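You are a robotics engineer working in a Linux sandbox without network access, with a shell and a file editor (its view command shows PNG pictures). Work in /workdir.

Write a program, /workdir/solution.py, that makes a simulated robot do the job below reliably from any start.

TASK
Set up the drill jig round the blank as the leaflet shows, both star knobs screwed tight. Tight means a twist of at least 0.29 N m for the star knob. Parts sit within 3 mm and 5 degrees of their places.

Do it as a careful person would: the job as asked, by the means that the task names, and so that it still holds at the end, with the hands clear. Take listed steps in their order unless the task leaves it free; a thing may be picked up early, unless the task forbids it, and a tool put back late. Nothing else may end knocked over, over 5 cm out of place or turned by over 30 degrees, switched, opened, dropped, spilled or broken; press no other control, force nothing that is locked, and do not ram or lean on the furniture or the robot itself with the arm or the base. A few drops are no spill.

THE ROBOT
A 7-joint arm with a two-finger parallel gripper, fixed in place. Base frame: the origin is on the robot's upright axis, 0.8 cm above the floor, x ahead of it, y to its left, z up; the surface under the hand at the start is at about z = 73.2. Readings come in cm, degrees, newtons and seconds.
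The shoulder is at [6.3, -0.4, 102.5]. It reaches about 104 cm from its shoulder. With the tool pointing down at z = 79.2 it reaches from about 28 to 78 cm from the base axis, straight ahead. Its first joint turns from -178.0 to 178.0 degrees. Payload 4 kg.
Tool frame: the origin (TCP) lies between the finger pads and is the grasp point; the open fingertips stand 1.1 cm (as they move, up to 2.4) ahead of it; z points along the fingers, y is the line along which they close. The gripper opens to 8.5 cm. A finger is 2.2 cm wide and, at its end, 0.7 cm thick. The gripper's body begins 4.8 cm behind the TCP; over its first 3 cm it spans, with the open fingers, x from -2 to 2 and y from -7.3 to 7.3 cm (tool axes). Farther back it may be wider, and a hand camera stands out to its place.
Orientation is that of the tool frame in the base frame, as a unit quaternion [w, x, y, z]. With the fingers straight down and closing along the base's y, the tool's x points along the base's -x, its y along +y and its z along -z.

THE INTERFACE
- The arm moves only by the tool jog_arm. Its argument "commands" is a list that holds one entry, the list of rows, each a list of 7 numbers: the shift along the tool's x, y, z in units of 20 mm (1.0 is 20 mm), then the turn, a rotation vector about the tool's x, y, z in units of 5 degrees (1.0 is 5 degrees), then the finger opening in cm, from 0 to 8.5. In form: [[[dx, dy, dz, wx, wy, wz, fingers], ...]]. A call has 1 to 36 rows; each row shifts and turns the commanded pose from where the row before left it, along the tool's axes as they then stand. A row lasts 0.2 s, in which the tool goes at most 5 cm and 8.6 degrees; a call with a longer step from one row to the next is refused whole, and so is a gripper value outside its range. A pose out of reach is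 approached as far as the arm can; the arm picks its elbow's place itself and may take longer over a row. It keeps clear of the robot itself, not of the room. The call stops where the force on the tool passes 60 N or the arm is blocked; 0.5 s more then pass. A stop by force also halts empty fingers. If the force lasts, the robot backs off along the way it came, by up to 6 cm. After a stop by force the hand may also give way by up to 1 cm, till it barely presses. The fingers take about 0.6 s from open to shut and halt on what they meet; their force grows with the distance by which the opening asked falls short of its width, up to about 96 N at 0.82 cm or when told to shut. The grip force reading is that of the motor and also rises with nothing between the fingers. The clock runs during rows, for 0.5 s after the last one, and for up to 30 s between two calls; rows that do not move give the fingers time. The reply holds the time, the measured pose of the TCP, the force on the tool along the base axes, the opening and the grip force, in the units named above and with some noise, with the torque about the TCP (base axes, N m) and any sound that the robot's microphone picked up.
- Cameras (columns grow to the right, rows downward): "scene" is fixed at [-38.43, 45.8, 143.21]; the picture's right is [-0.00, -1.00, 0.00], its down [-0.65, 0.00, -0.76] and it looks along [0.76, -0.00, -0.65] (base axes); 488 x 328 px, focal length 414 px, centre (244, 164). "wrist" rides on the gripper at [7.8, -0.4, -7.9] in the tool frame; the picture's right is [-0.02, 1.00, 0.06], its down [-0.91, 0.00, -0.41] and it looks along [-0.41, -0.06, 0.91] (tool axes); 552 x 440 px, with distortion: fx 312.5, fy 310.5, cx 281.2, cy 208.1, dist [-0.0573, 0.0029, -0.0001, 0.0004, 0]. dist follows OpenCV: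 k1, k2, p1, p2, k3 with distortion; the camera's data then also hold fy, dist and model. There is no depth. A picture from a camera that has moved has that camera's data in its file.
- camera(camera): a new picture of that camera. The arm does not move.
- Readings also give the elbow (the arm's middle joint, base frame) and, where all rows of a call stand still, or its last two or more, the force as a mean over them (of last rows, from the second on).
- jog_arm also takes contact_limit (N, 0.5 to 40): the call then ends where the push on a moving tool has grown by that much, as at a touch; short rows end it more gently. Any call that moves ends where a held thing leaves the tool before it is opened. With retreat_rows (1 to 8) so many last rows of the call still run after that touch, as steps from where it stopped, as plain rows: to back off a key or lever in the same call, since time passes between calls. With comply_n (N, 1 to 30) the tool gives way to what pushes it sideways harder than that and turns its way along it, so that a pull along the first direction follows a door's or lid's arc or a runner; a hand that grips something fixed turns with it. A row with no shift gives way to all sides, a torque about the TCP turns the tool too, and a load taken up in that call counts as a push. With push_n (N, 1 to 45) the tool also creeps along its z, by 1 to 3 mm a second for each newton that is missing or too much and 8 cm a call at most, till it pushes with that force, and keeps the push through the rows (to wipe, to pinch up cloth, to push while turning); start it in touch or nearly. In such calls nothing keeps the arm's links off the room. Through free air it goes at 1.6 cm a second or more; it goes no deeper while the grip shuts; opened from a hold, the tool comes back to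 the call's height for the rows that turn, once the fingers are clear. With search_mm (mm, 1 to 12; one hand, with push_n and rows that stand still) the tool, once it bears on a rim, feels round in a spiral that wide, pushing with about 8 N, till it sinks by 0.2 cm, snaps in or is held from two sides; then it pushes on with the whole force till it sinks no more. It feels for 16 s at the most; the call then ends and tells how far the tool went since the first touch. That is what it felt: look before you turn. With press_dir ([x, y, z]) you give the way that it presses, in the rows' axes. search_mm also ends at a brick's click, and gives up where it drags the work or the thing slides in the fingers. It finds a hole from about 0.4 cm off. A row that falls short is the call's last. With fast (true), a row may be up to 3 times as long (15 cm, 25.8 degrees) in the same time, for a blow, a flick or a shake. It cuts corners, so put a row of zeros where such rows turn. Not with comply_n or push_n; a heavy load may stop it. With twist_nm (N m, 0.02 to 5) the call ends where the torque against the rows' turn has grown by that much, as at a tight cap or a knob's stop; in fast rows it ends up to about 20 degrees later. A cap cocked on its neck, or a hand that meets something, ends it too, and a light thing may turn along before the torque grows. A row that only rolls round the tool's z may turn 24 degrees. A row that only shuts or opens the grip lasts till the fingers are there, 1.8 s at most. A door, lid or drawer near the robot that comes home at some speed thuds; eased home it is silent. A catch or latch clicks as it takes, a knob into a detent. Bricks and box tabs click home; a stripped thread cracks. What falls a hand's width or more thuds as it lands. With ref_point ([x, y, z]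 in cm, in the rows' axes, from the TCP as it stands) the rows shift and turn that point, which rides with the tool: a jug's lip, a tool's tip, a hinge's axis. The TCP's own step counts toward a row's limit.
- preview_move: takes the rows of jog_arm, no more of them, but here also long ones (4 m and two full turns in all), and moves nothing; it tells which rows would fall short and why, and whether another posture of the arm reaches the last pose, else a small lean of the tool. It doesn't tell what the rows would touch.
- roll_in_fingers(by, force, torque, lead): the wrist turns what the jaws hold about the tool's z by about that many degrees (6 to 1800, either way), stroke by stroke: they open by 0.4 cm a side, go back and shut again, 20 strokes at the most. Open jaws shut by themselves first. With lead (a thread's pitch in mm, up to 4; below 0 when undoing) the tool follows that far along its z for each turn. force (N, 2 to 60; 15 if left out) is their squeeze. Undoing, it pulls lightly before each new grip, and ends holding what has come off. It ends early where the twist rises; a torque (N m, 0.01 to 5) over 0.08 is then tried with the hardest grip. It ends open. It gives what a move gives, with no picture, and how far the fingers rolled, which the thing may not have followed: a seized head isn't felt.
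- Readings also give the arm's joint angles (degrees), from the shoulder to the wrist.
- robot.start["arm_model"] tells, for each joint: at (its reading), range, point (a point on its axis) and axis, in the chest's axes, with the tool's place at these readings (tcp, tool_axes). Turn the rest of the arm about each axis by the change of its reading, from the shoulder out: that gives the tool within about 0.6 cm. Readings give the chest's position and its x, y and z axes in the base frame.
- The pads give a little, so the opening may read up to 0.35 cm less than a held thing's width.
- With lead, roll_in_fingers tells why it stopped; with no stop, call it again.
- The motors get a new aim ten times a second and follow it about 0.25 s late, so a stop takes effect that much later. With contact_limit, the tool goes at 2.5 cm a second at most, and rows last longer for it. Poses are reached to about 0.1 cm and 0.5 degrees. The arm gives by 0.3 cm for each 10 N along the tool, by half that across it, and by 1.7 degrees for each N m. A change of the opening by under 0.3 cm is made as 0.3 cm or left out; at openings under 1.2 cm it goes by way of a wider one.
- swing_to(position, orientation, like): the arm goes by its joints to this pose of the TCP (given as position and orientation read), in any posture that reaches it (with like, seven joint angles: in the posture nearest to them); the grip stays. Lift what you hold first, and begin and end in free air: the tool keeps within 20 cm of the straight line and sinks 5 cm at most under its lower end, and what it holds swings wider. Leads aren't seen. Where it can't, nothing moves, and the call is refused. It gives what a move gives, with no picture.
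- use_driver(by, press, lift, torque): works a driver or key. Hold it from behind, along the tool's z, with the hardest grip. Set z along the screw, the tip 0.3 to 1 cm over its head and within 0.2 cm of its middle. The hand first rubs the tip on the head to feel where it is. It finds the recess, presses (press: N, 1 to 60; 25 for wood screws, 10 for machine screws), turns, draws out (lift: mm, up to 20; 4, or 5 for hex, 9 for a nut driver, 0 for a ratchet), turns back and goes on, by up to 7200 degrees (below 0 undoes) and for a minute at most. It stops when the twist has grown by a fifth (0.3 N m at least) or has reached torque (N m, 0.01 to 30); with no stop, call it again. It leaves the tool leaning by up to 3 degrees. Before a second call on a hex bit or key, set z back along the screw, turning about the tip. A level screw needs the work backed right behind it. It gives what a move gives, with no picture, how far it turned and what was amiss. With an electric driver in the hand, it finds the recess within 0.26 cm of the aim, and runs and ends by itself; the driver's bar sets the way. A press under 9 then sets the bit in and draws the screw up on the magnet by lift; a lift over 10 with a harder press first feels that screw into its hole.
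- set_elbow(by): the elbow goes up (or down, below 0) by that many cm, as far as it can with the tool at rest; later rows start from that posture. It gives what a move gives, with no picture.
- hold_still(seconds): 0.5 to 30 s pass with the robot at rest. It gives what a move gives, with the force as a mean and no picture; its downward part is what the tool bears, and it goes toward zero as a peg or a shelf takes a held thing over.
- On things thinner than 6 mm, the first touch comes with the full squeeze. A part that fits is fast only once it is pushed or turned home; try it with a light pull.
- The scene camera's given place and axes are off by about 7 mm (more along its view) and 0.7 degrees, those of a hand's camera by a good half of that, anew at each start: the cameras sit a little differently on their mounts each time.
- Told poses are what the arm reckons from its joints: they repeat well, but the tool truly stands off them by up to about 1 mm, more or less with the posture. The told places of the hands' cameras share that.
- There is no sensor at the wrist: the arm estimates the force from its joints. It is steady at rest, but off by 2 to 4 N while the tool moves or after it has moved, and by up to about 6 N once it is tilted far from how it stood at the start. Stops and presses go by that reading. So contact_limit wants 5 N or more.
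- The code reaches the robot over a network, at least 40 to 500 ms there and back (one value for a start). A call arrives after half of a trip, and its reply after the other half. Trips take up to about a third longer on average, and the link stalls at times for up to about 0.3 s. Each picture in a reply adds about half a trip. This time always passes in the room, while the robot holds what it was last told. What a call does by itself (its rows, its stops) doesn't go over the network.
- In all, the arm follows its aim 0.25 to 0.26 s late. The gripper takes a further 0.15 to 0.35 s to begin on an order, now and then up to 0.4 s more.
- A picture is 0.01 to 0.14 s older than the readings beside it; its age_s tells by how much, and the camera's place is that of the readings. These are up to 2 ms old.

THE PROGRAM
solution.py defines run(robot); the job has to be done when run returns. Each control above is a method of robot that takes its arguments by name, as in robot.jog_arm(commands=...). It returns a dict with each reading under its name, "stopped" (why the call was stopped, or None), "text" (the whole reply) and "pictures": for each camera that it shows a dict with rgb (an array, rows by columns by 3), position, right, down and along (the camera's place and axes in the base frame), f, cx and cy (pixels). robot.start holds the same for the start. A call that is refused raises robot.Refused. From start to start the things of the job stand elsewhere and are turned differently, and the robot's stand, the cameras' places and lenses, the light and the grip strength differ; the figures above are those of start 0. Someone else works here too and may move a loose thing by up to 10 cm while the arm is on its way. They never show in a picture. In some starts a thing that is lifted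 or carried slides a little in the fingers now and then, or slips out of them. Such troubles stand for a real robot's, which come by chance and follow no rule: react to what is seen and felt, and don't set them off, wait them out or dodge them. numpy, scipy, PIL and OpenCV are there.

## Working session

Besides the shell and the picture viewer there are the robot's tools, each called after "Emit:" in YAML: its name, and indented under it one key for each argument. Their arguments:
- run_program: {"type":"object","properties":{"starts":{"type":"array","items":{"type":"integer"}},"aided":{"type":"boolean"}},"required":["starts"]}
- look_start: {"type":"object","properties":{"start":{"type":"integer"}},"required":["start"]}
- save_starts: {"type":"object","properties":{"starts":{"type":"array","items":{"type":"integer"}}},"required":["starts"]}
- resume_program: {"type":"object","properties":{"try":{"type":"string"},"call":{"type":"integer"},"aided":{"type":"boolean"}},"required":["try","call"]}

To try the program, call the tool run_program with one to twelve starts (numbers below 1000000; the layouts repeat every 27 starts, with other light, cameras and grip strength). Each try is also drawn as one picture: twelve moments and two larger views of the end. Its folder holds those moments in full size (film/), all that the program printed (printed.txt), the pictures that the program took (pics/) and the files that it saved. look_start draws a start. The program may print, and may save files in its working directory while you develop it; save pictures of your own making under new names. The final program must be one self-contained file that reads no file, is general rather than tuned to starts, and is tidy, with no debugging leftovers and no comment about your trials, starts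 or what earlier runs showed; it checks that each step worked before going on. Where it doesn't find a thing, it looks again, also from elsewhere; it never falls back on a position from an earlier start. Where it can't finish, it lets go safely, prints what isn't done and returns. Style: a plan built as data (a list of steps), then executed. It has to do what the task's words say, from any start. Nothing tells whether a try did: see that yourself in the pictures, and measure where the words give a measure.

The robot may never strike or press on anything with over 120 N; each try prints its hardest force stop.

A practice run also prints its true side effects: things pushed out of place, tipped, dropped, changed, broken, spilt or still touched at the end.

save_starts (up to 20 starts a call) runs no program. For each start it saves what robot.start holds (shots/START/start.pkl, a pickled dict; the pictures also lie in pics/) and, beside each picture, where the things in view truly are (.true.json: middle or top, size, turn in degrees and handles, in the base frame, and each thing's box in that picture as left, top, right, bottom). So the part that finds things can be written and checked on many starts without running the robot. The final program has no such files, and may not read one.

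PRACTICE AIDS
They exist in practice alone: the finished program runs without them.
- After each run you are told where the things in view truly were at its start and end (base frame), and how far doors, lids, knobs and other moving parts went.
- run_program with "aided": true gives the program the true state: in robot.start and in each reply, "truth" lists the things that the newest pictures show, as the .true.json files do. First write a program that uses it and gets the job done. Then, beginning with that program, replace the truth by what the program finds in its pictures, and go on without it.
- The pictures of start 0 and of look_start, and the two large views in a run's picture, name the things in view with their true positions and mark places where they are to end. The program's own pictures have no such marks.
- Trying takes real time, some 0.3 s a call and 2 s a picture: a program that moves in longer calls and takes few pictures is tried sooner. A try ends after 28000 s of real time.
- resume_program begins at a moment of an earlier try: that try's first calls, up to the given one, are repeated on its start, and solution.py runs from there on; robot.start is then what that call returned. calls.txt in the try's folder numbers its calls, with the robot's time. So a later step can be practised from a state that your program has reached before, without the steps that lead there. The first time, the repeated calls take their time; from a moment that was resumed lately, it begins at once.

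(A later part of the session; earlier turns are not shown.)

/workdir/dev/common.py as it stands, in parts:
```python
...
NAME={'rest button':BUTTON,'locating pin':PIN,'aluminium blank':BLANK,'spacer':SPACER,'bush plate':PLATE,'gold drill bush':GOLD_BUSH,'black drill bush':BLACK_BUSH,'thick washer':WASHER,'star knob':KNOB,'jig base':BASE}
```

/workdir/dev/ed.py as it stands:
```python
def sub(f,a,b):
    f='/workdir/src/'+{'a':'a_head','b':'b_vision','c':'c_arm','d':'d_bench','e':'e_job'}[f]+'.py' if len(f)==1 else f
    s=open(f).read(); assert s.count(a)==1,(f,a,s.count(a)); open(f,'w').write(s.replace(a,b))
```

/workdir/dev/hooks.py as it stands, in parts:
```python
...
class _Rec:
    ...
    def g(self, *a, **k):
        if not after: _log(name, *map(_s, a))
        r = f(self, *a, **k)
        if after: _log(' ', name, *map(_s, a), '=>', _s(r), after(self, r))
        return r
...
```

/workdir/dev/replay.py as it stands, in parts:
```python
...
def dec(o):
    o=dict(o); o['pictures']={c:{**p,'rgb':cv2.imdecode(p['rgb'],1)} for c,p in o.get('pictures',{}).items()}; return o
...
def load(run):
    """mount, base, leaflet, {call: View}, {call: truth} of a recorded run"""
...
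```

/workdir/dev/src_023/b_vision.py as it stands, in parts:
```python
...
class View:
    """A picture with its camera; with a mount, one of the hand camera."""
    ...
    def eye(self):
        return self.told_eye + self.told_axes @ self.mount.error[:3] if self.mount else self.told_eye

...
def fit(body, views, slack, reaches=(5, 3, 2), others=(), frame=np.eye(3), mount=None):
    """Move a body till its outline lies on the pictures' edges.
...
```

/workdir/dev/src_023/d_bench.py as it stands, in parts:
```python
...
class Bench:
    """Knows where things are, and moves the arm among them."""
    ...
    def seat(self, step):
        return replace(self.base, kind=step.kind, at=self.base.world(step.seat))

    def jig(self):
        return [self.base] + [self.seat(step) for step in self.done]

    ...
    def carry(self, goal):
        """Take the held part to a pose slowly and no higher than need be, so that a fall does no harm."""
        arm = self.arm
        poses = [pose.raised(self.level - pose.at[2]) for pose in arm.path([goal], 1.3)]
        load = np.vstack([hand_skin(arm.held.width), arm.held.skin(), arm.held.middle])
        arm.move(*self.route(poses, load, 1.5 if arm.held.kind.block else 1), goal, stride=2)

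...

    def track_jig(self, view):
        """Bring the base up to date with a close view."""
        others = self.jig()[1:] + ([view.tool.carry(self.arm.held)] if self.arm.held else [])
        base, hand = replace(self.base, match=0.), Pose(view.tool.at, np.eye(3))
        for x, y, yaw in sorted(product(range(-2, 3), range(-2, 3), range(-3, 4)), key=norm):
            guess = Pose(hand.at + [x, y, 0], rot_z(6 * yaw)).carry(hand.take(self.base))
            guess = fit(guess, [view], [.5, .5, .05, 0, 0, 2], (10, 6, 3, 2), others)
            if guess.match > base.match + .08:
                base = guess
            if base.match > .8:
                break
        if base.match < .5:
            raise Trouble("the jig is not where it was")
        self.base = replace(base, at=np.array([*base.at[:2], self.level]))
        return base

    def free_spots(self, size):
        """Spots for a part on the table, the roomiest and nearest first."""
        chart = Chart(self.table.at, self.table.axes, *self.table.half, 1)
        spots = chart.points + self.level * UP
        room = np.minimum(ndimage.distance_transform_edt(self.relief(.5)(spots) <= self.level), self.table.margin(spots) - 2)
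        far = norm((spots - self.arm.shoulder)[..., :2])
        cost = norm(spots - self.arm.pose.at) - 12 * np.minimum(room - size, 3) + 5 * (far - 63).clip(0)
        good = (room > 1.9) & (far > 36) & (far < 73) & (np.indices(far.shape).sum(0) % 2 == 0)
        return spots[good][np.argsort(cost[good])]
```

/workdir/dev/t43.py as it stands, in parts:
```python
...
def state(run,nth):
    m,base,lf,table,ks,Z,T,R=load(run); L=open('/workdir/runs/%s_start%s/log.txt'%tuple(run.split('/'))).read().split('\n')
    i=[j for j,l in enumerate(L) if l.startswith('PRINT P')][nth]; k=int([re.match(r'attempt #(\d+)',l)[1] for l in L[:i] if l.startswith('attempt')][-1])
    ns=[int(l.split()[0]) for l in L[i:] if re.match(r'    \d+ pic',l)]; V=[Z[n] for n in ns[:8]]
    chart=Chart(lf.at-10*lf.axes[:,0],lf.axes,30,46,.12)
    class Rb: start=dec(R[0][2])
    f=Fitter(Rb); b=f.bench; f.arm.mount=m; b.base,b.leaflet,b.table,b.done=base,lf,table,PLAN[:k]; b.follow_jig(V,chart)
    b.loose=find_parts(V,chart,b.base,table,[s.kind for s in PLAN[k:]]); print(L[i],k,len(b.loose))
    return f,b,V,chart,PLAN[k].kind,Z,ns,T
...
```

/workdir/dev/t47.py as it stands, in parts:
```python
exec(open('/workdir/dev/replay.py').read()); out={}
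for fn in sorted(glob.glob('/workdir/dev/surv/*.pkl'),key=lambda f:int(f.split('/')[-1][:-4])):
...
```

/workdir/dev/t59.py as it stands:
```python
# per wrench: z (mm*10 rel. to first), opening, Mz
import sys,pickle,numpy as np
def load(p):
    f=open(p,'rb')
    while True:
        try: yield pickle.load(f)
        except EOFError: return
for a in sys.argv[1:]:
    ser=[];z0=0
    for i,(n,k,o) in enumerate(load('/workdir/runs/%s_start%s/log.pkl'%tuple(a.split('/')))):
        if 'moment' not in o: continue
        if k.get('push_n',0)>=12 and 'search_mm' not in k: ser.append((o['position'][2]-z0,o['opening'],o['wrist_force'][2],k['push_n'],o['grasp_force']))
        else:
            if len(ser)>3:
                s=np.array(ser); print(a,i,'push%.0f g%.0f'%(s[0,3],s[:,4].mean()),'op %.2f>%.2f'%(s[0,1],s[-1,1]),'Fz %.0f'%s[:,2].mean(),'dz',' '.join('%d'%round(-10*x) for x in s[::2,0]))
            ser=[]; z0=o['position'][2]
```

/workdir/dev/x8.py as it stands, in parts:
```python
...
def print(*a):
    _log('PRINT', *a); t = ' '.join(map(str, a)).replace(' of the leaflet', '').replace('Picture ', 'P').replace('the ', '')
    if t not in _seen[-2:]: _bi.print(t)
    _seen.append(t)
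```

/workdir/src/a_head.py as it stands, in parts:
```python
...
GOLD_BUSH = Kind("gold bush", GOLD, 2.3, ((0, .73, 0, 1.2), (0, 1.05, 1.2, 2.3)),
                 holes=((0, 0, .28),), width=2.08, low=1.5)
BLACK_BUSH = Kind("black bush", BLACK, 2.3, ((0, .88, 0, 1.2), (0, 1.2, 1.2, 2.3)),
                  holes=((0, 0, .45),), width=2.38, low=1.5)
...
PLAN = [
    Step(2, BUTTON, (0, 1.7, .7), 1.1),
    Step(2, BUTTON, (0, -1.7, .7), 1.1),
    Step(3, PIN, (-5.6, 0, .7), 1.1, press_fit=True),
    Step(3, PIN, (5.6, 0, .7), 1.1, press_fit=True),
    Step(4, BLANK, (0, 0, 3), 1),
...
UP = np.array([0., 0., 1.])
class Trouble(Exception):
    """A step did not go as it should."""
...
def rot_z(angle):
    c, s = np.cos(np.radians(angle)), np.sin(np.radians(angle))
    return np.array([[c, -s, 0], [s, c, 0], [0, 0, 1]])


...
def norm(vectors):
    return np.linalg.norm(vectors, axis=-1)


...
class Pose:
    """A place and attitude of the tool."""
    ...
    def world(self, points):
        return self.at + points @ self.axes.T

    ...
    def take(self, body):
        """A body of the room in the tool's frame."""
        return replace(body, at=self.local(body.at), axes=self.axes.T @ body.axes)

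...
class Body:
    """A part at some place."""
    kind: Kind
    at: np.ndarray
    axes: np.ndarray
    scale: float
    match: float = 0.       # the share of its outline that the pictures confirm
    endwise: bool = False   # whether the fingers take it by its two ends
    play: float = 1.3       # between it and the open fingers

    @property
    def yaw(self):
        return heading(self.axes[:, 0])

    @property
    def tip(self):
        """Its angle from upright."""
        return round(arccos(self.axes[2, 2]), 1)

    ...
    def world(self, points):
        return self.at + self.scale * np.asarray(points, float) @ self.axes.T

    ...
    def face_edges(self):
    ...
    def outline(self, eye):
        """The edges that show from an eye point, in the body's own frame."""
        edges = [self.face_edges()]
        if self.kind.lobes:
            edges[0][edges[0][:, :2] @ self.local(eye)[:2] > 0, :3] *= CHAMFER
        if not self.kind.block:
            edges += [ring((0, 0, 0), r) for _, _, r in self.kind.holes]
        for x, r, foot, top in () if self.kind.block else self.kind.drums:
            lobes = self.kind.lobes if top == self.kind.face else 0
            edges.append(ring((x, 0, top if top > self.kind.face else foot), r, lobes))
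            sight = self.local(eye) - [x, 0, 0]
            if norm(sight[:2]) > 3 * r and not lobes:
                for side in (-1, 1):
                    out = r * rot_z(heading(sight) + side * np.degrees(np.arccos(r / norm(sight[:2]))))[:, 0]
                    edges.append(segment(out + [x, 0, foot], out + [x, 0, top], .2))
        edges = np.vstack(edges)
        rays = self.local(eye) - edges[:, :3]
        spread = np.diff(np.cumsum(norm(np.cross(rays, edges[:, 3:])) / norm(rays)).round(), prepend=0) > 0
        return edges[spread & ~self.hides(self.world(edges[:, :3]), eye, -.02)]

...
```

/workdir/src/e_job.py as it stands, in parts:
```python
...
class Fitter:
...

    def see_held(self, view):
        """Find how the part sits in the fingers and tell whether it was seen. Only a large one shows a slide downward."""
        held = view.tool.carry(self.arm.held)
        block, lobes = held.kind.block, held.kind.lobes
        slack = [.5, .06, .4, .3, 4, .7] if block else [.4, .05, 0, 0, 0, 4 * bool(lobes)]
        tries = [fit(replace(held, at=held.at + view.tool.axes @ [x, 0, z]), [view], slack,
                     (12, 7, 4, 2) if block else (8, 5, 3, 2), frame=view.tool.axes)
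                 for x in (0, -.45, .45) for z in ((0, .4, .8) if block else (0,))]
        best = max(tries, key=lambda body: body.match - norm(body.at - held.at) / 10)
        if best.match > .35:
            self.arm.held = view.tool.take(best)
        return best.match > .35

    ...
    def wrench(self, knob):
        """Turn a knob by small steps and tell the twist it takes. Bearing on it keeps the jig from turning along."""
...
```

```bash
cd /workdir && grep -n "track_jig" runs/024_start210/log.txt | tail -28 | cut -c1-100 | uniq -f4 -w22 | head -12; awk '/pic/{p=$1} /track_jig/{print p, $0}' runs/024_start210/log.txt | tail -26 | head -8 | cut -c1-90; python3 dev/replay.py 2 024/210:387,392 >/dev/null; cat dev/replay.py | head -40; grep -n "^def \|^class \|    def " src/b_vision.py
```

```text
555:  track_jig view => <jig base [51.29 40.25 74.52] y121.8 t0.0 m0.95> 
561:  track_jig view => <jig base [51.27 40.25 74.52] y121.8 t0.0 m1.00> 
567:  track_jig view => <jig base [52.02 39.07 74.52] y121.8 t0.0 m0.84> 
573:  track_jig view => <jig base [52.01 39.07 74.52] y121.7 t0.0 m0.85> 
598:  track_jig view => <jig base [51.99 39.1  74.52] y121.8 t0.0 m0.91> 
604:  track_jig view => <jig base [53.57 36.54 74.52] y121.7 t0.0 m0.89> 
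631:  track_jig view => <jig base [53.53 36.56 74.52] y121.7 t0.0 m0.89> 
637:  track_jig view => <jig base [53.67 36.35 74.53] y121.6 t0.0 m0.89> 
661:  track_jig view => <jig base [53.63 36.34 74.52] y121.5 t0.0 m0.87> 
667:  track_jig view => <jig base [53.62 36.44 74.52] y121.6 t0.0 m0.86> 
691:  track_jig view => <jig base [53.66 36.31 74.52] y121.5 t0.0 m0.88> 
697:  track_jig view => <jig base [53.67 36.3  74.52] y121.5 t0.0 m0.88> 
392   track_jig view => <jig base [52.02 39.07 74.52] y121.8 t0.0 m0.84> 
397   track_jig view => <jig base [52.01 39.07 74.52] y121.7 t0.0 m0.85> 
420   track_jig view => <jig base [51.99 39.1  74.52] y121.8 t0.0 m0.91> 
425   track_jig view => <jig base [53.57 36.54 74.52] y121.7 t0.0 m0.89> 
450   track_jig view => <jig base [53.53 36.56 74.52] y121.7 t0.0 m0.89> 
455   track_jig view => <jig base [53.67 36.35 74.53] y121.6 t0.0 m0.89> 
477   track_jig view => <jig base [53.63 36.34 74.52] y121.5 t0.0 m0.87> 
482   track_jig view => <jig base [53.62 36.44 74.52] y121.6 t0.0 m0.86> 
# offline replay of a recorded run: R=records(dir); views(dir) gives (call number, View, truth)
exec(open('/workdir/dev/common.py').read())
def records(d):
    f=open(d+'/log.pkl','rb'); R=[]
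    while True:
        try: R.append(pickle.load(f))
        except Exception: return R
def dec(o):
    o=dict(o); o['pictures']={c:{**p,'rgb':cv2.imdecode(p['rgb'],1)} for c,p in o.get('pictures',{}).items()}; return o
def pic(R,n): return dec(R[n][2])['pictures']['wrist']['rgb'][...,::-1].copy()
if __name__=='__main__' and len(sys.argv)>2 and sys.argv[0].endswith('replay.py'):
    ims=[]; cache={}
    for a in sys.argv[2:]:
        d,ns=a.split(':'); R=cache.setdefault(d,records(glob.glob('/workdir/runs/%s_start%s'%tuple(d.split('/')))[0]))
        for n in ns.split(','):
            im=pic(R,int(n)); cv2.putText(im,d+':'+n,(5,20),0,.7,(0,255,0),2); ims.append(im)
    c=min(len(ims),int(sys.argv[1])); ims+=[0*ims[0]]*(-len(ims)%c); im=np.vstack([np.hstack(ims[i:i+c]) for i in range(0,len(ims),c)])
    k=min(1,1500/im.shape[1]); cv2.imwrite('/tmp/a.png',cv2.resize(im,None,fx=k,fy=k,interpolation=cv2.INTER_AREA))
def load(run):
    """mount, base, leaflet, {call: View}, {call: truth} of a recorded run"""
    R=records('/workdir/runs/%s_start%s'%tuple(run.split('/'))); st=dec(R[0][2]); m=Mount(st,st['pictures']['wrist']); P={}; T={}
    for i,(n,k,o) in enumerate(R):
        op=o.get('opening',None) if 'opening' in o else op
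        if n=='camera' and k['camera']=='wrist': P[i]=(dec(o)['pictures']['wrist'],op); T[i]=o.get('truth')
    b=spot_base(View(st['pictures']['scene']),Chart([6,0],np.eye(3),100,100,.3),75.8); ks=list(P)
    V=[View(P[i][0],m,P[i][1]) for i in ks[:6]]
    base=calibrate(m,[s for s in [(v,outline_base(v,b.top)) for v in V] if s[1]])
    lf=find_leaflet(V,base,heading(base.at-[6,0,0]))
    class Lazy(dict):
        def __missing__(s,i): v=View(P[i][0],m,P[i][1]); v.mask(lf.points); v.rgb=P[i][0]['rgb']; return v
    Z=Lazy(); return m,base,lf,Table([Z[k] for k in ks[6:14]],Chart(lf.at-10*lf.axes[:,0],lf.axes,30,46,.12),base),ks,Z,T,R
def crop(v,c,size=48,out=140,bodies=()):
    p=v.project(np.array(c)); im=cv2.resize(cv2.getRectSubPix(v.rgb,(size,size),tuple(map(float,p))),(out,out),interpolation=cv2.INTER_CUBIC)[...,::-1].copy()
    for b,col in zip(bodies,((0,255,0),(255,0,255),(255,255,0))):
        for q in v.project(b.world(b.outline(v.eye)[:,:3])): cv2.circle(im,tuple(((q-p)*out/size+out/2).round().astype(int).tolist()),1,col,-1)
    return im
def sheet(rows):
    w=max(len(r) for r in rows); z=0*[r for r in rows if r][0][0]
    cv2.imwrite('/tmp/a.png',np.vstack([np.hstack(r+[z]*(w-len(r))) for r in rows]))
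def fallen(run,file='fallen'):
3:def tool_pose(reading):
8:def camera_pose(picture):
13:def lookup(plane, pixels):
18:def edge_vectors(image):
25:def correlate(field, offsets, tangents):
37:class Mount:
40:    def __init__(self, reading, picture):
45:    def set_error(self, error):
49:class View:
52:    def __init__(self, picture, mount=None, opening=WIDE):
66:    def mask(self, points):
70:    def without(self, bodies):
78:    def mask_fingers(self):
88:    def edges(self):
92:    def eye(self):
95:    def project(self, points):
105:    def sees(self, pixels):
109:    def colours(self, pixels):
113:    def sample(self, points):
118:    def seek_edges(self, points, tangents, reach):
133:    def finger_edges(self):
144:def fit(body, views, slack, reaches=(5, 3, 2), others=(), frame=np.eye(3), mount=None):
154:    def apply(trial):
159:    def pixels_of(trial):
193:class Chart:
196:    def __init__(self, centre, axes, depth, breadth, cell):
201:    def place(self, column, row, height):
204:    def lay(self, view, height):
208:    def edge_field(self, views, height):
214:    def match_face(self, field, body, yaws):
227:def spot_base(view, chart, height):
244:def outline_base(view, near):
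256:def calibrate(mount, sights):
263:    def apply(x):
267:    def misses(x):
276:def find_leaflet(views, base, outward):
278:    def rise(grid):
285:    def lower_edge(yaw):
301:def tint(colours):
308:class Table:
311:    def __init__(self, views, chart, base):
312:        def stretch(axis):
329:    def shows(self, tints):
334:    def margin(self, points):
338:    def border(self):
343:def colour_miss(body, views, table):
367:def candidates(chart, field, model, count, allowed=True):
377:def confirm(body, views, table, rise=0.):
388:def find_parts(views, chart, base, table, wanted):
409:def strange_pixels(view, bodies, table):
411:    def cover(points):
415:    def like_most(region, shade):
430:def spot_colour(model, views, chart, bodies, table):
447:def attitudes(kind):
457:def match_attitudes(model, ways, spots, views):
479:def stem_excess(pin, views):
492:def find_fallen(model, centre, views, table, others, tries):
494:    def free(places):
522:def find_clutter(views, chart, bodies, table):
```

View /tmp/a.png

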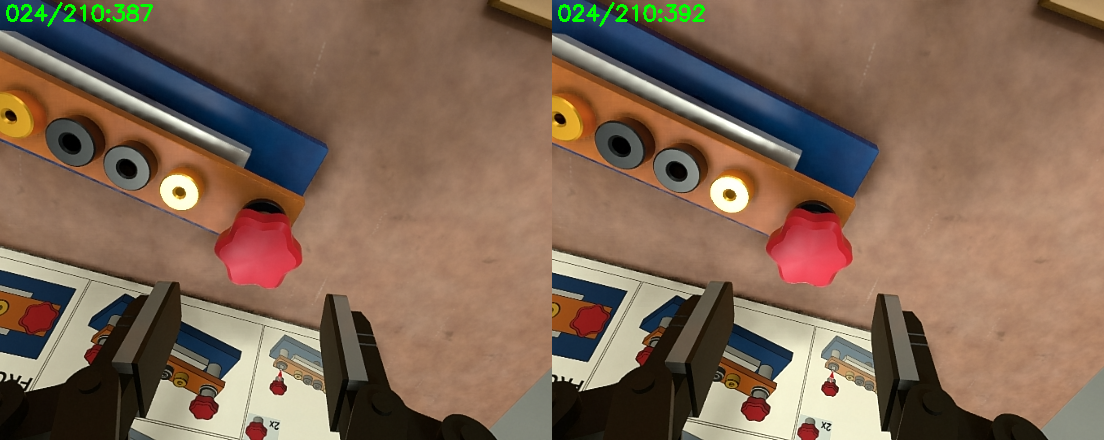

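```bash
cd /workdir
sed -n 49,191p src/b_vision.py; grep -n "fit(" src/*.py | cut -c1-60; cat dev/common.py | head -20
```

```text
class View:
    """A picture with its camera; with a mount, one of the hand camera."""

    def __init__(self, picture, mount=None, opening=WIDE):
        self.image = cv2.GaussianBlur(np.asarray(picture["rgb"], np.float32), (0, 0), .8)
        self.focal = np.array([picture["f"], picture.get("fy", picture["f"])])
        self.centre = np.array([picture["cx"], picture["cy"]])
        self.lens = picture.get("dist", np.zeros(5))
        self.told_eye, self.told_axes = camera_pose(picture)
        self.mount, self.opening = mount, opening
        self.clear = np.zeros(self.image.shape[:2], np.uint8)
        self.clear[3:-3, 3:-3] = 1
        if mount:
            axes = self.told_axes @ mount.axes.T
            self.tool = Pose(self.told_eye - axes @ mount.at, axes)
            self.mask_fingers()

    def mask(self, points):
        """Ignore the part of the picture that a convex thing covers."""
        cv2.fillConvexPoly(self.clear, cv2.convexHull(self.project(points).round().astype(np.int32)), 0)

    def without(self, bodies):
        view = copy(self)
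        view.clear = self.clear.copy()
        for body in bodies:
            view.mask(body.skin())
        view.clear = cv2.erode(view.clear, np.ones((9, 9)))
        return view

    def mask_fingers(self):
        pad, tip = self.opening / 2, tip_reach(self.opening)
        slack = .1 if self.mount.error.any() else .6
        for side in (-1, 1):
            for half, thick, near, far in ((1.1, 1.2, 0, -4), (2, 3.2, -3.8, -8)):
                box = np.array([[x * (half + slack), side * y, tip + z] for x in (-1, 1)
                                for y in (pad - slack, pad + thick + slack) for z in (near + slack, far)])
                self.mask(self.tool.world(box))

    @cached_property
    def edges(self):
        return edge_vectors(self.image) * self.clear

    @property
    def eye(self):
        return self.told_eye + self.told_axes @ self.mount.error[:3] if self.mount else self.told_eye

    def project(self, points):
        axes = self.told_axes @ self.mount.twist if self.mount else self.told_axes
        p = (points - self.eye) @ axes
        depth = np.maximum(p[..., 2], .5)
        x, y = p[..., 0] / depth, p[..., 1] / depth
        k1, k2, p1, p2, k3 = self.lens
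        r2 = np.minimum(x * x + y * y, 2.5)
        gain = 1 + r2 * (k1 + r2 * (k2 + r2 * k3)) + 2 * (p1 * y + p2 * x)
        return np.stack([x * gain + p2 * r2, y * gain + p1 * r2], -1) * self.focal + self.centre

    def sees(self, pixels):
        """Whether pixels lie in the picture and are not masked."""
        return lookup(self.clear, pixels) > 0

    def colours(self, pixels):
        return cv2.remap(self.image, pixels.astype(np.float32), None, cv2.INTER_CUBIC,
                         borderMode=cv2.BORDER_REPLICATE)

    def sample(self, points):
        """The colours of those points that are in sight."""
        pixels = self.project(points)
        return self.colours(pixels[None])[0][self.sees(pixels)]

    def seek_edges(self, points, tangents, reach):
        """For each edge point: its pixel, normal, distance to the picture's edge and that edge's weight."""
        pixels = self.project(points)
        along = self.project(points + .01 * tangents) - pixels
        normals = along[:, ::-1] * [1, -1] / (norm(along)[:, None] + 1e-12)
        steps = np.arange(-reach - 1.5, reach + 1.51, .5)
        profile = self.colours(pixels[:, None] + normals[:, None] * steps[:, None])
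        slope = norm(profile[:, 2:] - profile[:, :-2])
        before, here, after, steps = slope[:, :-2], slope[:, 1:-1], slope[:, 2:], steps[2:-2]
        peak = (here >= before) & (here > after)
        best = (peak * np.sqrt(here) * np.exp(-.5 * (steps / reach) ** 2)).argmax(1)
        before, here, after, peak = (a[np.arange(len(best)), best] for a in (before, here, after, peak))
        offset = steps[best] + .25 * peak * (before - after) / np.minimum(before - 2 * here + after, -1e-6)
        return pixels, normals, offset, peak * np.clip((here - 2) / 8, 0, 1)

    def finger_edges(self):
        """The pale side faces of the open fingers, as marks that are fixed to the tool."""
        edges, pad = [], self.opening / 2
        for side in (-1, 1):
            edges += [segment((1.1, side * (pad + y), -2), (1.1, side * (pad + y), .6)) for y in (.16, .68)]
            edges += [segment((1.1, side * (pad + .2), .75), (1.1, side * (pad + .64), .75), .1),
                      segment((1.1, side * (pad - .12), .75), (-1.1, side * (pad - .12), .75))]
        edges = np.vstack(edges)
        return self.tool.world(edges[:, :3]), edges[:, 3:] @ self.tool.axes.T


def fit(body, views, slack, reaches=(5, 3, 2), others=(), frame=np.eye(3), mount=None):
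    """Move a body till its outline lies on the pictures' edges.

    slack tells how far it may shift (3), turn (3) and scale (1). Other bodies may hide it.
    With a mount, the camera's error is fitted too.
    """
    slack = np.concatenate([slack, np.zeros(7 - len(slack)), np.full(6, .7 if mount else 0.)])
    free, change = np.flatnonzero(slack), np.zeros(13)
    error, match = mount.error if mount else None, 0.

    def apply(trial):
        if mount:
            mount.set_error(error + trial[7:])
        return body.moved(trial, frame)

    def pixels_of(trial):
        moved = apply(trial)
        return np.vstack([v.project(moved.world(p) if rides else p) for v, p, rides in marks])

    for reach in reaches:
        now, marks, found = apply(change), [], []
        for view in views:
            edges = now.outline(view.eye)
            points = now.world(edges[:, :3])
            seen = view.sees(view.project(points))
            for other in others:
                seen &= ~other.hides(points, view.eye, .12)
            if seen.sum() >= 12:
                marks.append((view, edges[seen, :3], True))
                found.append(view.seek_edges(points[seen], edges[seen, 3:] @ now.axes.T, reach))
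            if mount:
                points, tangents = view.finger_edges()
                marks.append((view, points, False))
                found.append(view.seek_edges(points, tangents, reach))
        if not found:
            return replace(body, match=0.)
        pixels, normals, offsets, strengths = (np.concatenate(part) for part in zip(*found))
        slopes = np.stack([((pixels_of(change + 1e-4 * np.eye(13)[i]) - pixels) * normals).sum(1) / 1e-4
                           for i in free], 1)
        step = np.zeros(len(free))
        for i in range(1, 9):
            weights = .3 * strengths / (1 + ((offsets - slopes @ step) / max(.5, reach / i)) ** 2)
            step = np.linalg.solve(slopes.T @ (slopes * weights[:, None]) + np.diag(slack[free] ** -2.),
                                   slopes.T @ (weights * offsets) - change[free] / slack[free] ** 2)
        change[free] += step
        match = np.mean(strengths * np.clip(1.35 - .65 * np.abs(offsets - slopes @ step), 0, 1))
    return replace(apply(change), match=match)

src/b_vision.py:144:def fit(body, views, slack, reaches=(5, 
src/b_vision.py:250:    tries = [fit(rough.moved(np.array([x
src/b_vision.py:273:    return fit(base, [view for view, _ i
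src/b_vision.py:383:    body = fit(body, views, [.5, .5, ris
src/b_vision.py:384:    matches = [fit(body, [view], [.15, .
src/b_vision.py:504:    found = [fit(body, views, slack, rea
src/b_vision.py:510:        found += [fit(body, views, [.5, 
src/d_bench.py:137:        tries = [fit(body, views, [.5, .5
src/d_bench.py:188:            seen = fit(part, [view], [.3,
src/d_bench.py:192:        found = [fit(body, [view], [.5, .
src/d_bench.py:204:            guess = fit(guess, [view], [.
src/e_job.py:206:        tries = [fit(replace(held, at=held.
src/e_job.py:345:        tries = [fit(replace(seat, at=seat.
import pickle,glob,time,sys,os,json
exec(''.join(open(f).read() for f in sorted(glob.glob('/workdir/src/*.py'))))
np.set_printoptions(precision=2,suppress=True,linewidth=200)
def load5(d):
    L=pickle.load(open(d+'/log.pkl','rb')); st=L[0][1]
    m=Mount(st,st['pictures']['wrist']); b=spot_base(View(st['pictures']['scene']),Chart([6,0],np.eye(3),100,100,.3),75.8)
    V=[View(o['pictures']['wrist'],m,r['opening']) for t,o,r in L[1:7]]
    S=[(v,outline_base(v,b.top)) for v in V]
    base=calibrate(m,[s for s in S if s[1]])
    V=[View(o['pictures']['wrist'],m,r['opening']) for t,o,r in L[1:7]]
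    V2=[View(o['pictures']['wrist'],m,r['opening']) for t,o,r in L[7:15]]
    T={}
    for t,o,r in L:
        for th in o.get('truth',[]):
            T[(th['name'],round(th['centre'][0]),round(th['centre'][1]))]=th
    TT=[]
    for th in T.values():
        if not any(u['name']==th['name'] and np.hypot(*(np.array(u['centre'])-th['centre'])[:2])<1 for u in TT): TT.append(th)
    return L,m,base,V,V2,TT
NAME={'rest button':BUTTON,'locating pin':PIN,'aluminium blank':BLANK,'spacer':SPACER,'bush plate':PLATE,'gold drill bush':GOLD_BUSH,'black drill bush':BLACK_BUSH,'thick washer':WASHER,'star knob':KNOB,'jig base':BASE}
```

```bash
cd /workdir && cat > /tmp/e.py <<'EOF'
exec(open('dev/ed.py').read())
sub('a','''    play: float = 1.3       # between it and the open fingers
''','''    play: float = 1.3       # between it and the open fingers
    marks: tuple = ()       # edges of the parts that ride on it
''')
sub('a','''        edges = [self.face_edges()]
        if self.kind.lobes:''','''        edges = [self.face_edges(), *self.marks]
        if self.kind.lobes:''')
s=open('src/d_bench.py').read()
a=s.index('    def track_jig(self, view):'); b=s.index('    def free_spots(')
s=s[:a]+'''    def track_jig(self, view):
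        """Bring the base up to date with a close view: roughly along with the parts on it, then finely by itself."""
        others = self.jig()[1:] + ([view.tool.carry(self.arm.held)] if self.arm.held else [])
        marks = tuple(step.kind.face_edges() + [*step.seat + .13 * UP, 0, 0, 0] for step in self.done if not step.screw)
        base, hand = replace(self.base, match=0.), Pose(view.tool.at, np.eye(3))
        for x, y, yaw in sorted(product(range(-2, 3), range(-2, 3), range(-3, 4)), key=norm):
            guess = Pose(hand.at + [x, y, 0], rot_z(6 * yaw)).carry(hand.take(self.base))
            rough = fit(replace(guess, marks=marks), [view], [.5, .5, .05, 0, 0, 2], (10, 6, 3), others)
            fine = fit(replace(rough, marks=()), [view], [.15, .15, .05, 0, 0, 1], (4, 2), others)
            match = (rough.match + fine.match) / 2
            if match > base.match + .05:
                base = replace(fine, match=match)
            if base.match > .7:
                break
        if base.match < .45:
            raise Trouble("the jig is not where it was")
        self.base = replace(base, at=np.array([*base.at[:2], self.level]))
        return base

'''+s[b:]
open('src/d_bench.py','w').write(s)
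EOF
python3 /tmp/e.py; grep -n "track_jig(" src/*.py | cut -c1-120; cat > dev/t60.py <<'EOF'
# offline track_jig on recorded views: new result against the logged one; args: SHIFT runs
exec(open('/workdir/dev/replay.py').read())
import re,types
rng=np.random.default_rng(0); S=float(sys.argv[1])
def body(s,base):
    m=re.search(r'<([a-z ]+) \[([^]]*)\] y(\S+) t(\S+) m([\d.]+)',s); k=[k for k in NAME.values() if k.name==m[1]][0]
    return replace(base,kind=k,at=np.array(m[2].split(),float),axes=rot_z(float(m[3])),match=float(m[5]))
for run in sys.argv[2:]:
    m,base,lf,tb,ks,Z,T,R=load(run); n=0; held=None; out={}; t0=time.time(); cnt=0; prev=base
    for line in open('/workdir/runs/%s_start%s/log.txt'%tuple(run.split('/'))):
        if line.startswith('attempt'): n=int(re.search(r'#(\d+)',line)[1])
        if ' pic ' in line: call=int(line.split()[0]); held=None
        if 'see_held' in line: held=body(line[line.index('><')+1:],base)
        if 'track_jig' in line:
            old=body(line,base); v=View(dec(R[call][2])['pictures']['wrist'],m,[r[2]['opening'] for r in R[:call] if 'opening' in r[2]][-1])
            if run=='024/210' and call>390: old=replace(prev,match=old.match)
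            B=Bench(types.SimpleNamespace(held=v.tool.take(held) if held else None)); B.done=PLAN[:n]
            B.base=replace(prev,at=np.array([*prev.at[:2]+S*rng.uniform(-1,1,2),base.at[2]]),axes=rot_z(prev.yaw+3*S*rng.uniform(-1,1))); prev=old; cnt+=1
            try: new=B.track_jig(v); out.setdefault(n,[]).append((norm((new.world(PLAN[n].seat)-old.world(PLAN[n].seat))[:2]),new.match,old.match,call))
            except Trouble: print(run,call,'LOST',n,old.match)
    print(run,'%.2fs'%((time.time()-t0)/cnt),' '.join('%d:%d/%d'%(n,100*max(o[0] for o in O),100*min(o[1] for o in O)) for n,O in out.items()),[o[3] for O in out.values() for o in O if o[0]>.12],flush=True)
EOF
(python3 dev/t60.py 0 024/210 024/200 024/201 024/202 024/203 024/204 > /tmp/o1 2>&1 & python3 dev/t60.py 0 024/205 024/206 024/207 024/208 024/209 024/211 > /tmp/o2 2>&1; wait; cat /tmp/o1 /tmp/o2 | cut -c1-220)
```

```text
src/d_bench.py:198:    def track_jig(self, view):
src/e_job.py:236:            bench.track_jig(view)
src/e_job.py:286:        self.bench.track_jig(arm.look())
src/e_job.py:343:        self.bench.track_jig(view)
Traceback (most recent call last):
  File "/workdir/dev/t60.py", line 19, in <module>
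    try: new=B.track_jig(v); out.setdefault(n,[]).append((norm((new.world(PLAN[n].seat)-old.world(PLAN[n].seat))[:2]),new.match,old.match,call))
             ~~~~~~~~~~~^^^
  File "<string>", line 1293, in track_jig
  File "<string>", line 1293, in <genexpr>
AttributeError: 'Kind' object has no attribute 'face_edges'
Traceback (most recent call last):
  File "/workdir/dev/t60.py", line 19, in <module>
    try: new=B.track_jig(v); out.setdefault(n,[]).append((norm((new.world(PLAN[n].seat)-old.world(PLAN[n].seat))[:2]),new.match,old.match,call))
             ~~~~~~~~~~~^^^
  File "<string>", line 1293, in track_jig
  File "<string>", line 1293, in <genexpr>
AttributeError: 'Kind' object has no attribute 'face_edges'
```

```bash
cd /workdir && python3 - <<'EOF'
exec(open('dev/ed.py').read())
sub('d','tuple(step.kind.face_edges() +','tuple(self.seat(step).face_edges() +')
EOF
(python3 dev/t60.py 0 024/210 024/200 024/201 024/202 024/203 024/204 > /tmp/o1 2>&1 & python3 dev/t60.py 0 024/205 024/206 024/207 024/208 024/209 024/211 > /tmp/o2 2>&1; wait; cat /tmp/o1 /tmp/o2 | cut -c1-220)
```

```text
024/210 0.03s 0:2/77 1:1/75 2:0/92 3:0/89 4:0/75 5:0/96 6:1/89 7:0/72 8:2/83 9:2/79 10:3/85 11:1/85 12:0/83 13:0/89 14:1/78 15:23/74 [645, 650, 672, 677, 710, 739, 744, 766]
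024/200 0.22s 0:0/80 1:2/78 2:0/93 3:0/85 4:11/68 5:1/94 6:1/92 7:5/69 8:1/80 9:6/82 10:6/85 11:1/86 12:1/83 13:1/86 14:75/60 15:24/74 [315, 320, 497]
024/201 0.03s 0:0/78 1:0/76 2:0/88 3:0/85 4:5/71 5:1/91 6:1/92 7:0/73 8:2/81 9:3/78 10:2/86 11:2/86 12:0/88 13:1/83 14:7/71 15:13/75 [368]
024/202 0.03s 0:1/85 1:0/82 2:0/87 3:0/87 4:1/76 5:1/92 6:1/96 7:0/71 8:1/86 9:4/80 10:1/89 11:0/86 12:0/93 13:1/89 14:29/70 15:2/81 [323, 328]
024/203 0.03s 0:0/85 1:1/81 2:0/94 3:0/91 4:0/72 5:1/94 6:0/96 7:0/71 8:2/88 9:4/81 10:0/88 11:1/89 12:1/82 13:1/90 14:2/75 15:2/80 []
024/204 0.08s 0:0/80 1:0/81 2:0/96 3:0/88 4:1/74 5:1/96 6:1/92 7:4/67 8:1/86 9:1/83 10:8/87 11:3/86 12:0/83 13:0/90 14:2/76 15:1/81 []
024/205 0.08s 0:0/76 1:1/76 2:0/89 3:0/90 4:9/67 5:0/85 6:0/92 7:0/71 8:1/81 9:3/76 10:7/85 11:20/84 12:1/78 13:0/84 14:2/79 15:1/77 [303, 309]
024/206 0.07s 0:1/74 1:1/76 2:0/91 3:0/88 4:6/68 5:0/90 6:1/91 7:4/71 8:1/85 9:1/78 10:1/86 11:1/85 12:7/91 13:1/88 14:2/79 15:1/74 []
024/207 0.03s 0:0/80 1:0/81 2:0/94 3:0/87 4:7/71 5:0/95 6:1/92 7:2/72 8:2/86 9:1/89 10:5/91 11:0/89 12:1/81 13:1/92 14:1/77 15:2/75 []
024/208 0.08s 0:0/78 1:0/78 2:0/91 3:0/91 4:0/75 5:1/86 6:0/87 7:0/67 8:2/83 9:2/85 10:0/84 11:0/84 12:0/88 13:0/86 14:1/76 15:2/81 []
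024/209 0.08s 0:0/78 1:0/79 2:1/91 3:0/94 4:0/76 5:0/91 6:0/91 7:1/68 8:2/81 9:0/86 10:6/86 11:5/83 12:1/76 13:0/91 14:1/72 15:1/77 []
024/211 0.26s 0:1/80 1:0/79 2:0/90 3:0/95 4:0/72 5:0/96 6:0/90 7:0/67 8:0/88 9:3/82 10:2/88 11:3/83 12:0/83 13:1/90 14:2/67 15:0/81 []
```

```bash
cd /workdir && for a in "200 300 345" "202 305 335" "205 280 330" "201 355 385" "210 600 680"; do set -- $a; echo $1; awk -v a=$2 -v b=$3 '/ pic /{p=$1} /track_jig/&&p>=a&&p<=b{sub(/.*base/,""); printf "%s %s | ", p, $0}' runs/024_start$1/log.txt | sed 's/ t0.0//g; s/ 7[0-9]\.[0-9 ]*\]/]/g'; echo; done; sed -i 's/^            except Trouble: print(run,call/            except Trouble: print(run,call/; s/^    print(run,.%.2fs/    print(run,'"'"'%.2fs/' dev/t60.py; python3 - <<'EOF'
s=open('/workdir/dev/t60.py').read()
s=s.replace("            except Trouble: print(run,call,'LOST',n,old.match)\n","            except Trouble: print(run,call,'LOST',n,old.match); continue\n            if os.environ.get('V') and out[n][-1][0]>.12: print('  ',call,new.at,'%.1f %.2f'%(new.yaw,new.match))\n")
open('/workdir/dev/t60.py','w').write(s)
EOF
V=1 python3 dev/t60.py 0 024/200 024/202 024/205 024/201 | grep -v "^024"
```

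```text
200
307  [59.91 19.74] y88.4 m1.00>  | 315  [59.67 19.49] y88.8 m0.85>  | 320  [59.21 18.99] y89.7 m0.83>  | 325  [59.11 18.45] y89.4 m0.84>  | 
202
310  [59.09 16.63] y106.9 m1.00>  | 318  [59.02 16.55] y106.2 m0.84>  | 323  [59.12 16.6 ] y106.9 m0.91>  | 328  [59.04 16.56] y106.3 m0.90>  | 333  [59.15 16.65] y106.8 m1.00>  | 
205
283  [39.67 57.61] y141.9 m0.99>  | 290  [39.68 57.62] y141.9 m0.99>  | 296  [39.74 57.6 ] y142.0 m1.00>  | 303  [39.78 57.59] y142.0 m0.97>  | 309  [39.81 57.52] y141.9 m0.94>  | 
201
360  [37.23 38.84] y147.5 m0.98>  | 368  [37.22 38.92] y147.5 m0.97>  | 376  [37.23 38.94] y147.5 m0.93>  | 381  [37.12 38.94] y147.5 m0.84>  | 
210
607  [53.66 36.3 ] y121.5 m0.88>  | 612  [53.55 36.46] y121.5 m0.88>  | 645  [53.43 36.51] y122.1 m0.88>  | 650  [53.49 36.47] y122.1 m0.85>  | 672  [53.54 36.39] y122.0 m0.89>  | 677  [53.51 36.42] y122.0 m0.89>  | 
   315 [59.6  19.49 73.  ] 88.4 0.72
   320 [59.21 19.74 72.99] 89.6 0.60
   497 [58.95 18.51 72.95] 92.9 0.76
   323 [59.   16.52 74.08] 105.9 0.70
   328 [59.1  16.62 74.09] 106.8 0.81
   303 [39.67 57.67 73.62] 142.1 0.85
   309 [39.64 57.64 73.63] 141.9 0.85
   368 [37.11 39.   74.46] 147.6 0.77
```

```bash
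cd /workdir; cat > dev/t61.py <<'EOF'
# variants of jig tracking against a base that did not move
exec(open('/workdir/dev/t60.py').read().split('for run in')[0])
E={}
for run in sys.argv[2:]:
    m,base,lf,tb,ks,Z,T,R=load(run); n=0; held=None; rec=[]
    for line in open('/workdir/runs/%s_start%s/log.txt'%tuple(run.split('/'))):
        if line.startswith('attempt'): n=int(re.search(r'#(\d+)',line)[1])
        if ' pic ' in line: call=int(line.split()[0]); held=None
        if 'see_held' in line: held=body(line[line.index('><')+1:],base)
        if 'track_jig' in line: rec.append((n,call,held,body(line,base)))
    ref=[r[3] for r in rec if r[0] in (6,7,8)]
    ref=replace(base,at=np.array([*np.median([b.at[:2] for b in ref],0),base.at[2]]),axes=rot_z(np.median([b.yaw for b in ref])))
    for n,call,held,old in rec:
        if n<7 or (run=='024/210' and call>400): continue
        v=View(dec(R[call][2])['pictures']['wrist'],m,[r[2]['opening'] for r in R[:call] if 'opening' in r[2]][-1])
        B=Bench(None); B.done=PLAN[:n]; B.base=g=replace(ref,at=ref.at+[*S*rng.uniform(-1,1,2),0],axes=rot_z(ref.yaw+3*S*rng.uniform(-1,1)))
        others=B.jig()[1:]+([held] if held else []); marks=tuple(B.seat(s).face_edges()+[*s.seat+.13*UP,0,0,0] for s in B.done if not s.screw)
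        o2=others+([] if held else [B.seat(PLAN[n])])
        rough=fit(replace(g,marks=marks),[v],[.5,.5,.05,0,0,2],(10,6,3),others)
        fine=fit(replace(rough,marks=()),[v],[.15,.15,.05,0,0,1],(4,2),others)
        r2=fit(replace(g,marks=marks),[v],[.5,.5,.05,0,0,2],(10,6,3),o2)
        f2=fit(replace(r2,marks=()),[v],[.15,.15,.05,0,0,1],(4,2),o2)
        f3=fit(replace(r2,marks=()),[v],[.05,.05,.05,0,0,.3],(2,2),o2)
        m0=tuple(x-[0,0,.13,0,0,0] for x in marks); low=[replace(b,at=b.at-.13*UP) for b in o2]
        r0=fit(replace(g,marks=m0),[v],[.5,.5,.05,0,0,2],(10,6,3,2),low)
        f0=fit(replace(r0,marks=()),[v],[.05,.05,.05,0,0,.3],(2,2),low)
        E.setdefault((PLAN[n].kind.name.split()[-1],bool(held)),[]).append([[norm((b.world(PLAN[n].seat)-ref.world(PLAN[n].seat))[:2]),b.match] for b in (old,rough,fine,r2,f2,f3,r0,f0)])
print('old rough fine r2 f2 f3 r0 f0: rms/max err, min match')
for k,e in E.items(): e=100*np.array(e); print(k,len(e),' '.join('%d/%d m%d'%(np.sqrt((e[:,i,0]**2).mean()),e[:,i,0].max(),e[:,i,1].min()) for i in range(e.shape[1])))
EOF
python3 dev/t61.py 0.2 024/202 024/205 024/209 024/210 024/211
```

```text
old rough fine r2 f2 f3 r0 f0: rms/max err, min match
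('plate', True) 5 2/3 m98 5/8 m98 5/8 m98 5/8 m98 5/8 m98 5/8 m98 5/8 m98 5/8 m97
('plate', False) 5 7/11 m83 6/11 m50 7/11 m82 6/10 m92 5/9 m95 5/9 m94 6/9 m90 5/9 m89
('bush', True) 20 4/8 m90 6/13 m62 5/10 m87 6/13 m62 5/10 m87 5/13 m89 4/11 m75 4/9 m91
('bush', False) 20 4/14 m92 5/14 m66 4/11 m88 6/14 m69 4/11 m88 5/13 m85 5/11 m80 4/10 m91
('washer', True) 10 5/11 m95 7/13 m56 8/20 m87 7/13 m56 8/20 m87 7/15 m80 7/16 m63 7/16 m76
('washer', False) 10 4/8 m96 4/9 m60 4/8 m98 4/9 m62 4/8 m96 4/9 m94 6/12 m71 6/10 m93
('knob', True) 10 3/6 m100 9/28 m66 9/27 m90 9/28 m66 9/27 m90 9/28 m90 10/27 m70 10/27 m72
('knob', False) 65 25/139 m66 6/20 m58 7/21 m69 7/26 m62 7/21 m80 6/22 m77 6/14 m74 5/14 m80
```

```bash
cd /workdir && python3 - <<'EOF'
s=open('dev/t61.py').read()
a=s.index("        rough=fit("); b=s.index("        E.setdefault")
s=s[:a]+'''        m0=tuple(x-[0,0,.13,0,0,0] for x in marks); low=[replace(b,at=b.at-.13*UP) for b in o2]; SL=[.5,.5,.05,0,0,2]
        old=fit(g,[v],SL,(10,6,3,2),o2)
        r0=fit(replace(g,marks=m0),[v],SL,(10,6,3,2),low)
        r3=fit(replace(g,marks=tuple(x[::3] for x in m0)),[v],SL,(10,6,3,2),low)
        r6=fit(replace(g,marks=tuple(x[::6] for x in m0)),[v],SL,(10,6,3,2),low)
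        mb=[x for x,s in zip(m0,B.done) if s.kind in (GOLD_BUSH,BLACK_BUSH)]
        b3=fit(replace(g,marks=tuple(x[::3] for x in mb)),[v],SL,(10,6,3,2),low)
        f3=fit(replace(r3,marks=()),[v],[.05,.2,.05,0,0,1],(3,2),o2,frame=g.axes)
        h3=fit(replace(g,marks=tuple(x[::3] for x in marks)),[v],SL,(10,6,3,2),o2)
        g3=fit(replace(h3,marks=()),[v],[.05,.2,.05,0,0,1],(3,2),o2,frame=g.axes)
'''+s[b:].replace('(old,rough,fine,r2,f2,f3,r0,f0)','(old,r0,r3,r6,b3,f3,h3,g3)').replace('old rough fine r2 f2 f3 r0 f0','old r0 r3 r6 b3 f3 h3 g3')
open('dev/t61.py','w').write(s)
EOF
(python3 dev/t61.py 0.1 024/202 024/205 024/209 024/210 024/211 >/tmp/o1 & python3 dev/t61.py 0.3 024/202 024/205 024/209 024/210 024/211 > /tmp/o2; wait; cat /tmp/o1 /tmp/o2)
```

```text
old r0 r3 r6 b3 f3 h3 g3: rms/max err, min match
('plate', True) 5 2/4 m98 2/4 m98 2/4 m98 2/4 m98 2/4 m98 2/4 m98 2/4 m98 2/4 m98
('plate', False) 5 5/8 m97 5/9 m97 5/8 m97 5/8 m97 5/8 m97 5/8 m98 5/9 m96 5/8 m97
('bush', True) 20 4/8 m90 4/9 m75 4/7 m81 4/8 m83 4/7 m85 4/7 m90 5/10 m72 5/10 m90
('bush', False) 20 3/5 m86 4/11 m81 4/11 m84 3/8 m86 3/7 m86 4/10 m93 5/13 m83 5/12 m94
('washer', True) 10 5/11 m94 7/16 m65 7/17 m72 7/15 m75 8/18 m68 7/17 m84 6/14 m62 6/13 m89
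('washer', False) 10 4/8 m97 6/12 m73 6/11 m78 4/8 m66 6/10 m71 5/9 m94 4/8 m62 4/8 m67
('knob', True) 10 3/6 m99 6/11 m69 5/10 m77 5/10 m79 6/12 m71 5/10 m95 3/7 m73 3/6 m98
('knob', False) 65 9/37 m57 6/14 m74 6/15 m77 6/22 m62 6/16 m77 5/15 m86 6/20 m77 6/22 m80
old r0 r3 r6 b3 f3 h3 g3: rms/max err, min match
('plate', True) 5 7/12 m97 7/12 m97 7/12 m97 7/12 m97 7/12 m97 7/12 m97 7/12 m97 7/12 m97
('plate', False) 5 5/9 m88 5/9 m90 5/8 m88 5/9 m88 5/9 m88 5/8 m88 5/9 m87 5/8 m88
('bush', True) 20 15/35 m51 5/11 m75 6/25 m56 9/28 m50 10/33 m72 6/25 m89 8/24 m54 8/25 m53
('bush', False) 20 10/29 m59 5/11 m71 7/19 m55 7/21 m54 7/22 m56 7/22 m58 8/21 m56 8/25 m59
('washer', True) 10 5/11 m81 6/12 m61 6/12 m61 6/11 m61 6/12 m64 6/12 m84 6/13 m73 5/12 m77
('washer', False) 10 5/12 m72 7/14 m70 6/11 m62 5/9 m65 6/11 m58 5/10 m71 4/8 m64 4/8 m97
('knob', True) 10 17/45 m83 11/28 m68 10/27 m69 17/45 m79 10/27 m80 10/27 m79 17/45 m72 17/45 m91
('knob', False) 65 9/47 m36 6/13 m74 6/16 m78 9/47 m57 6/16 m32 5/15 m80 6/20 m73 6/20 m77
```

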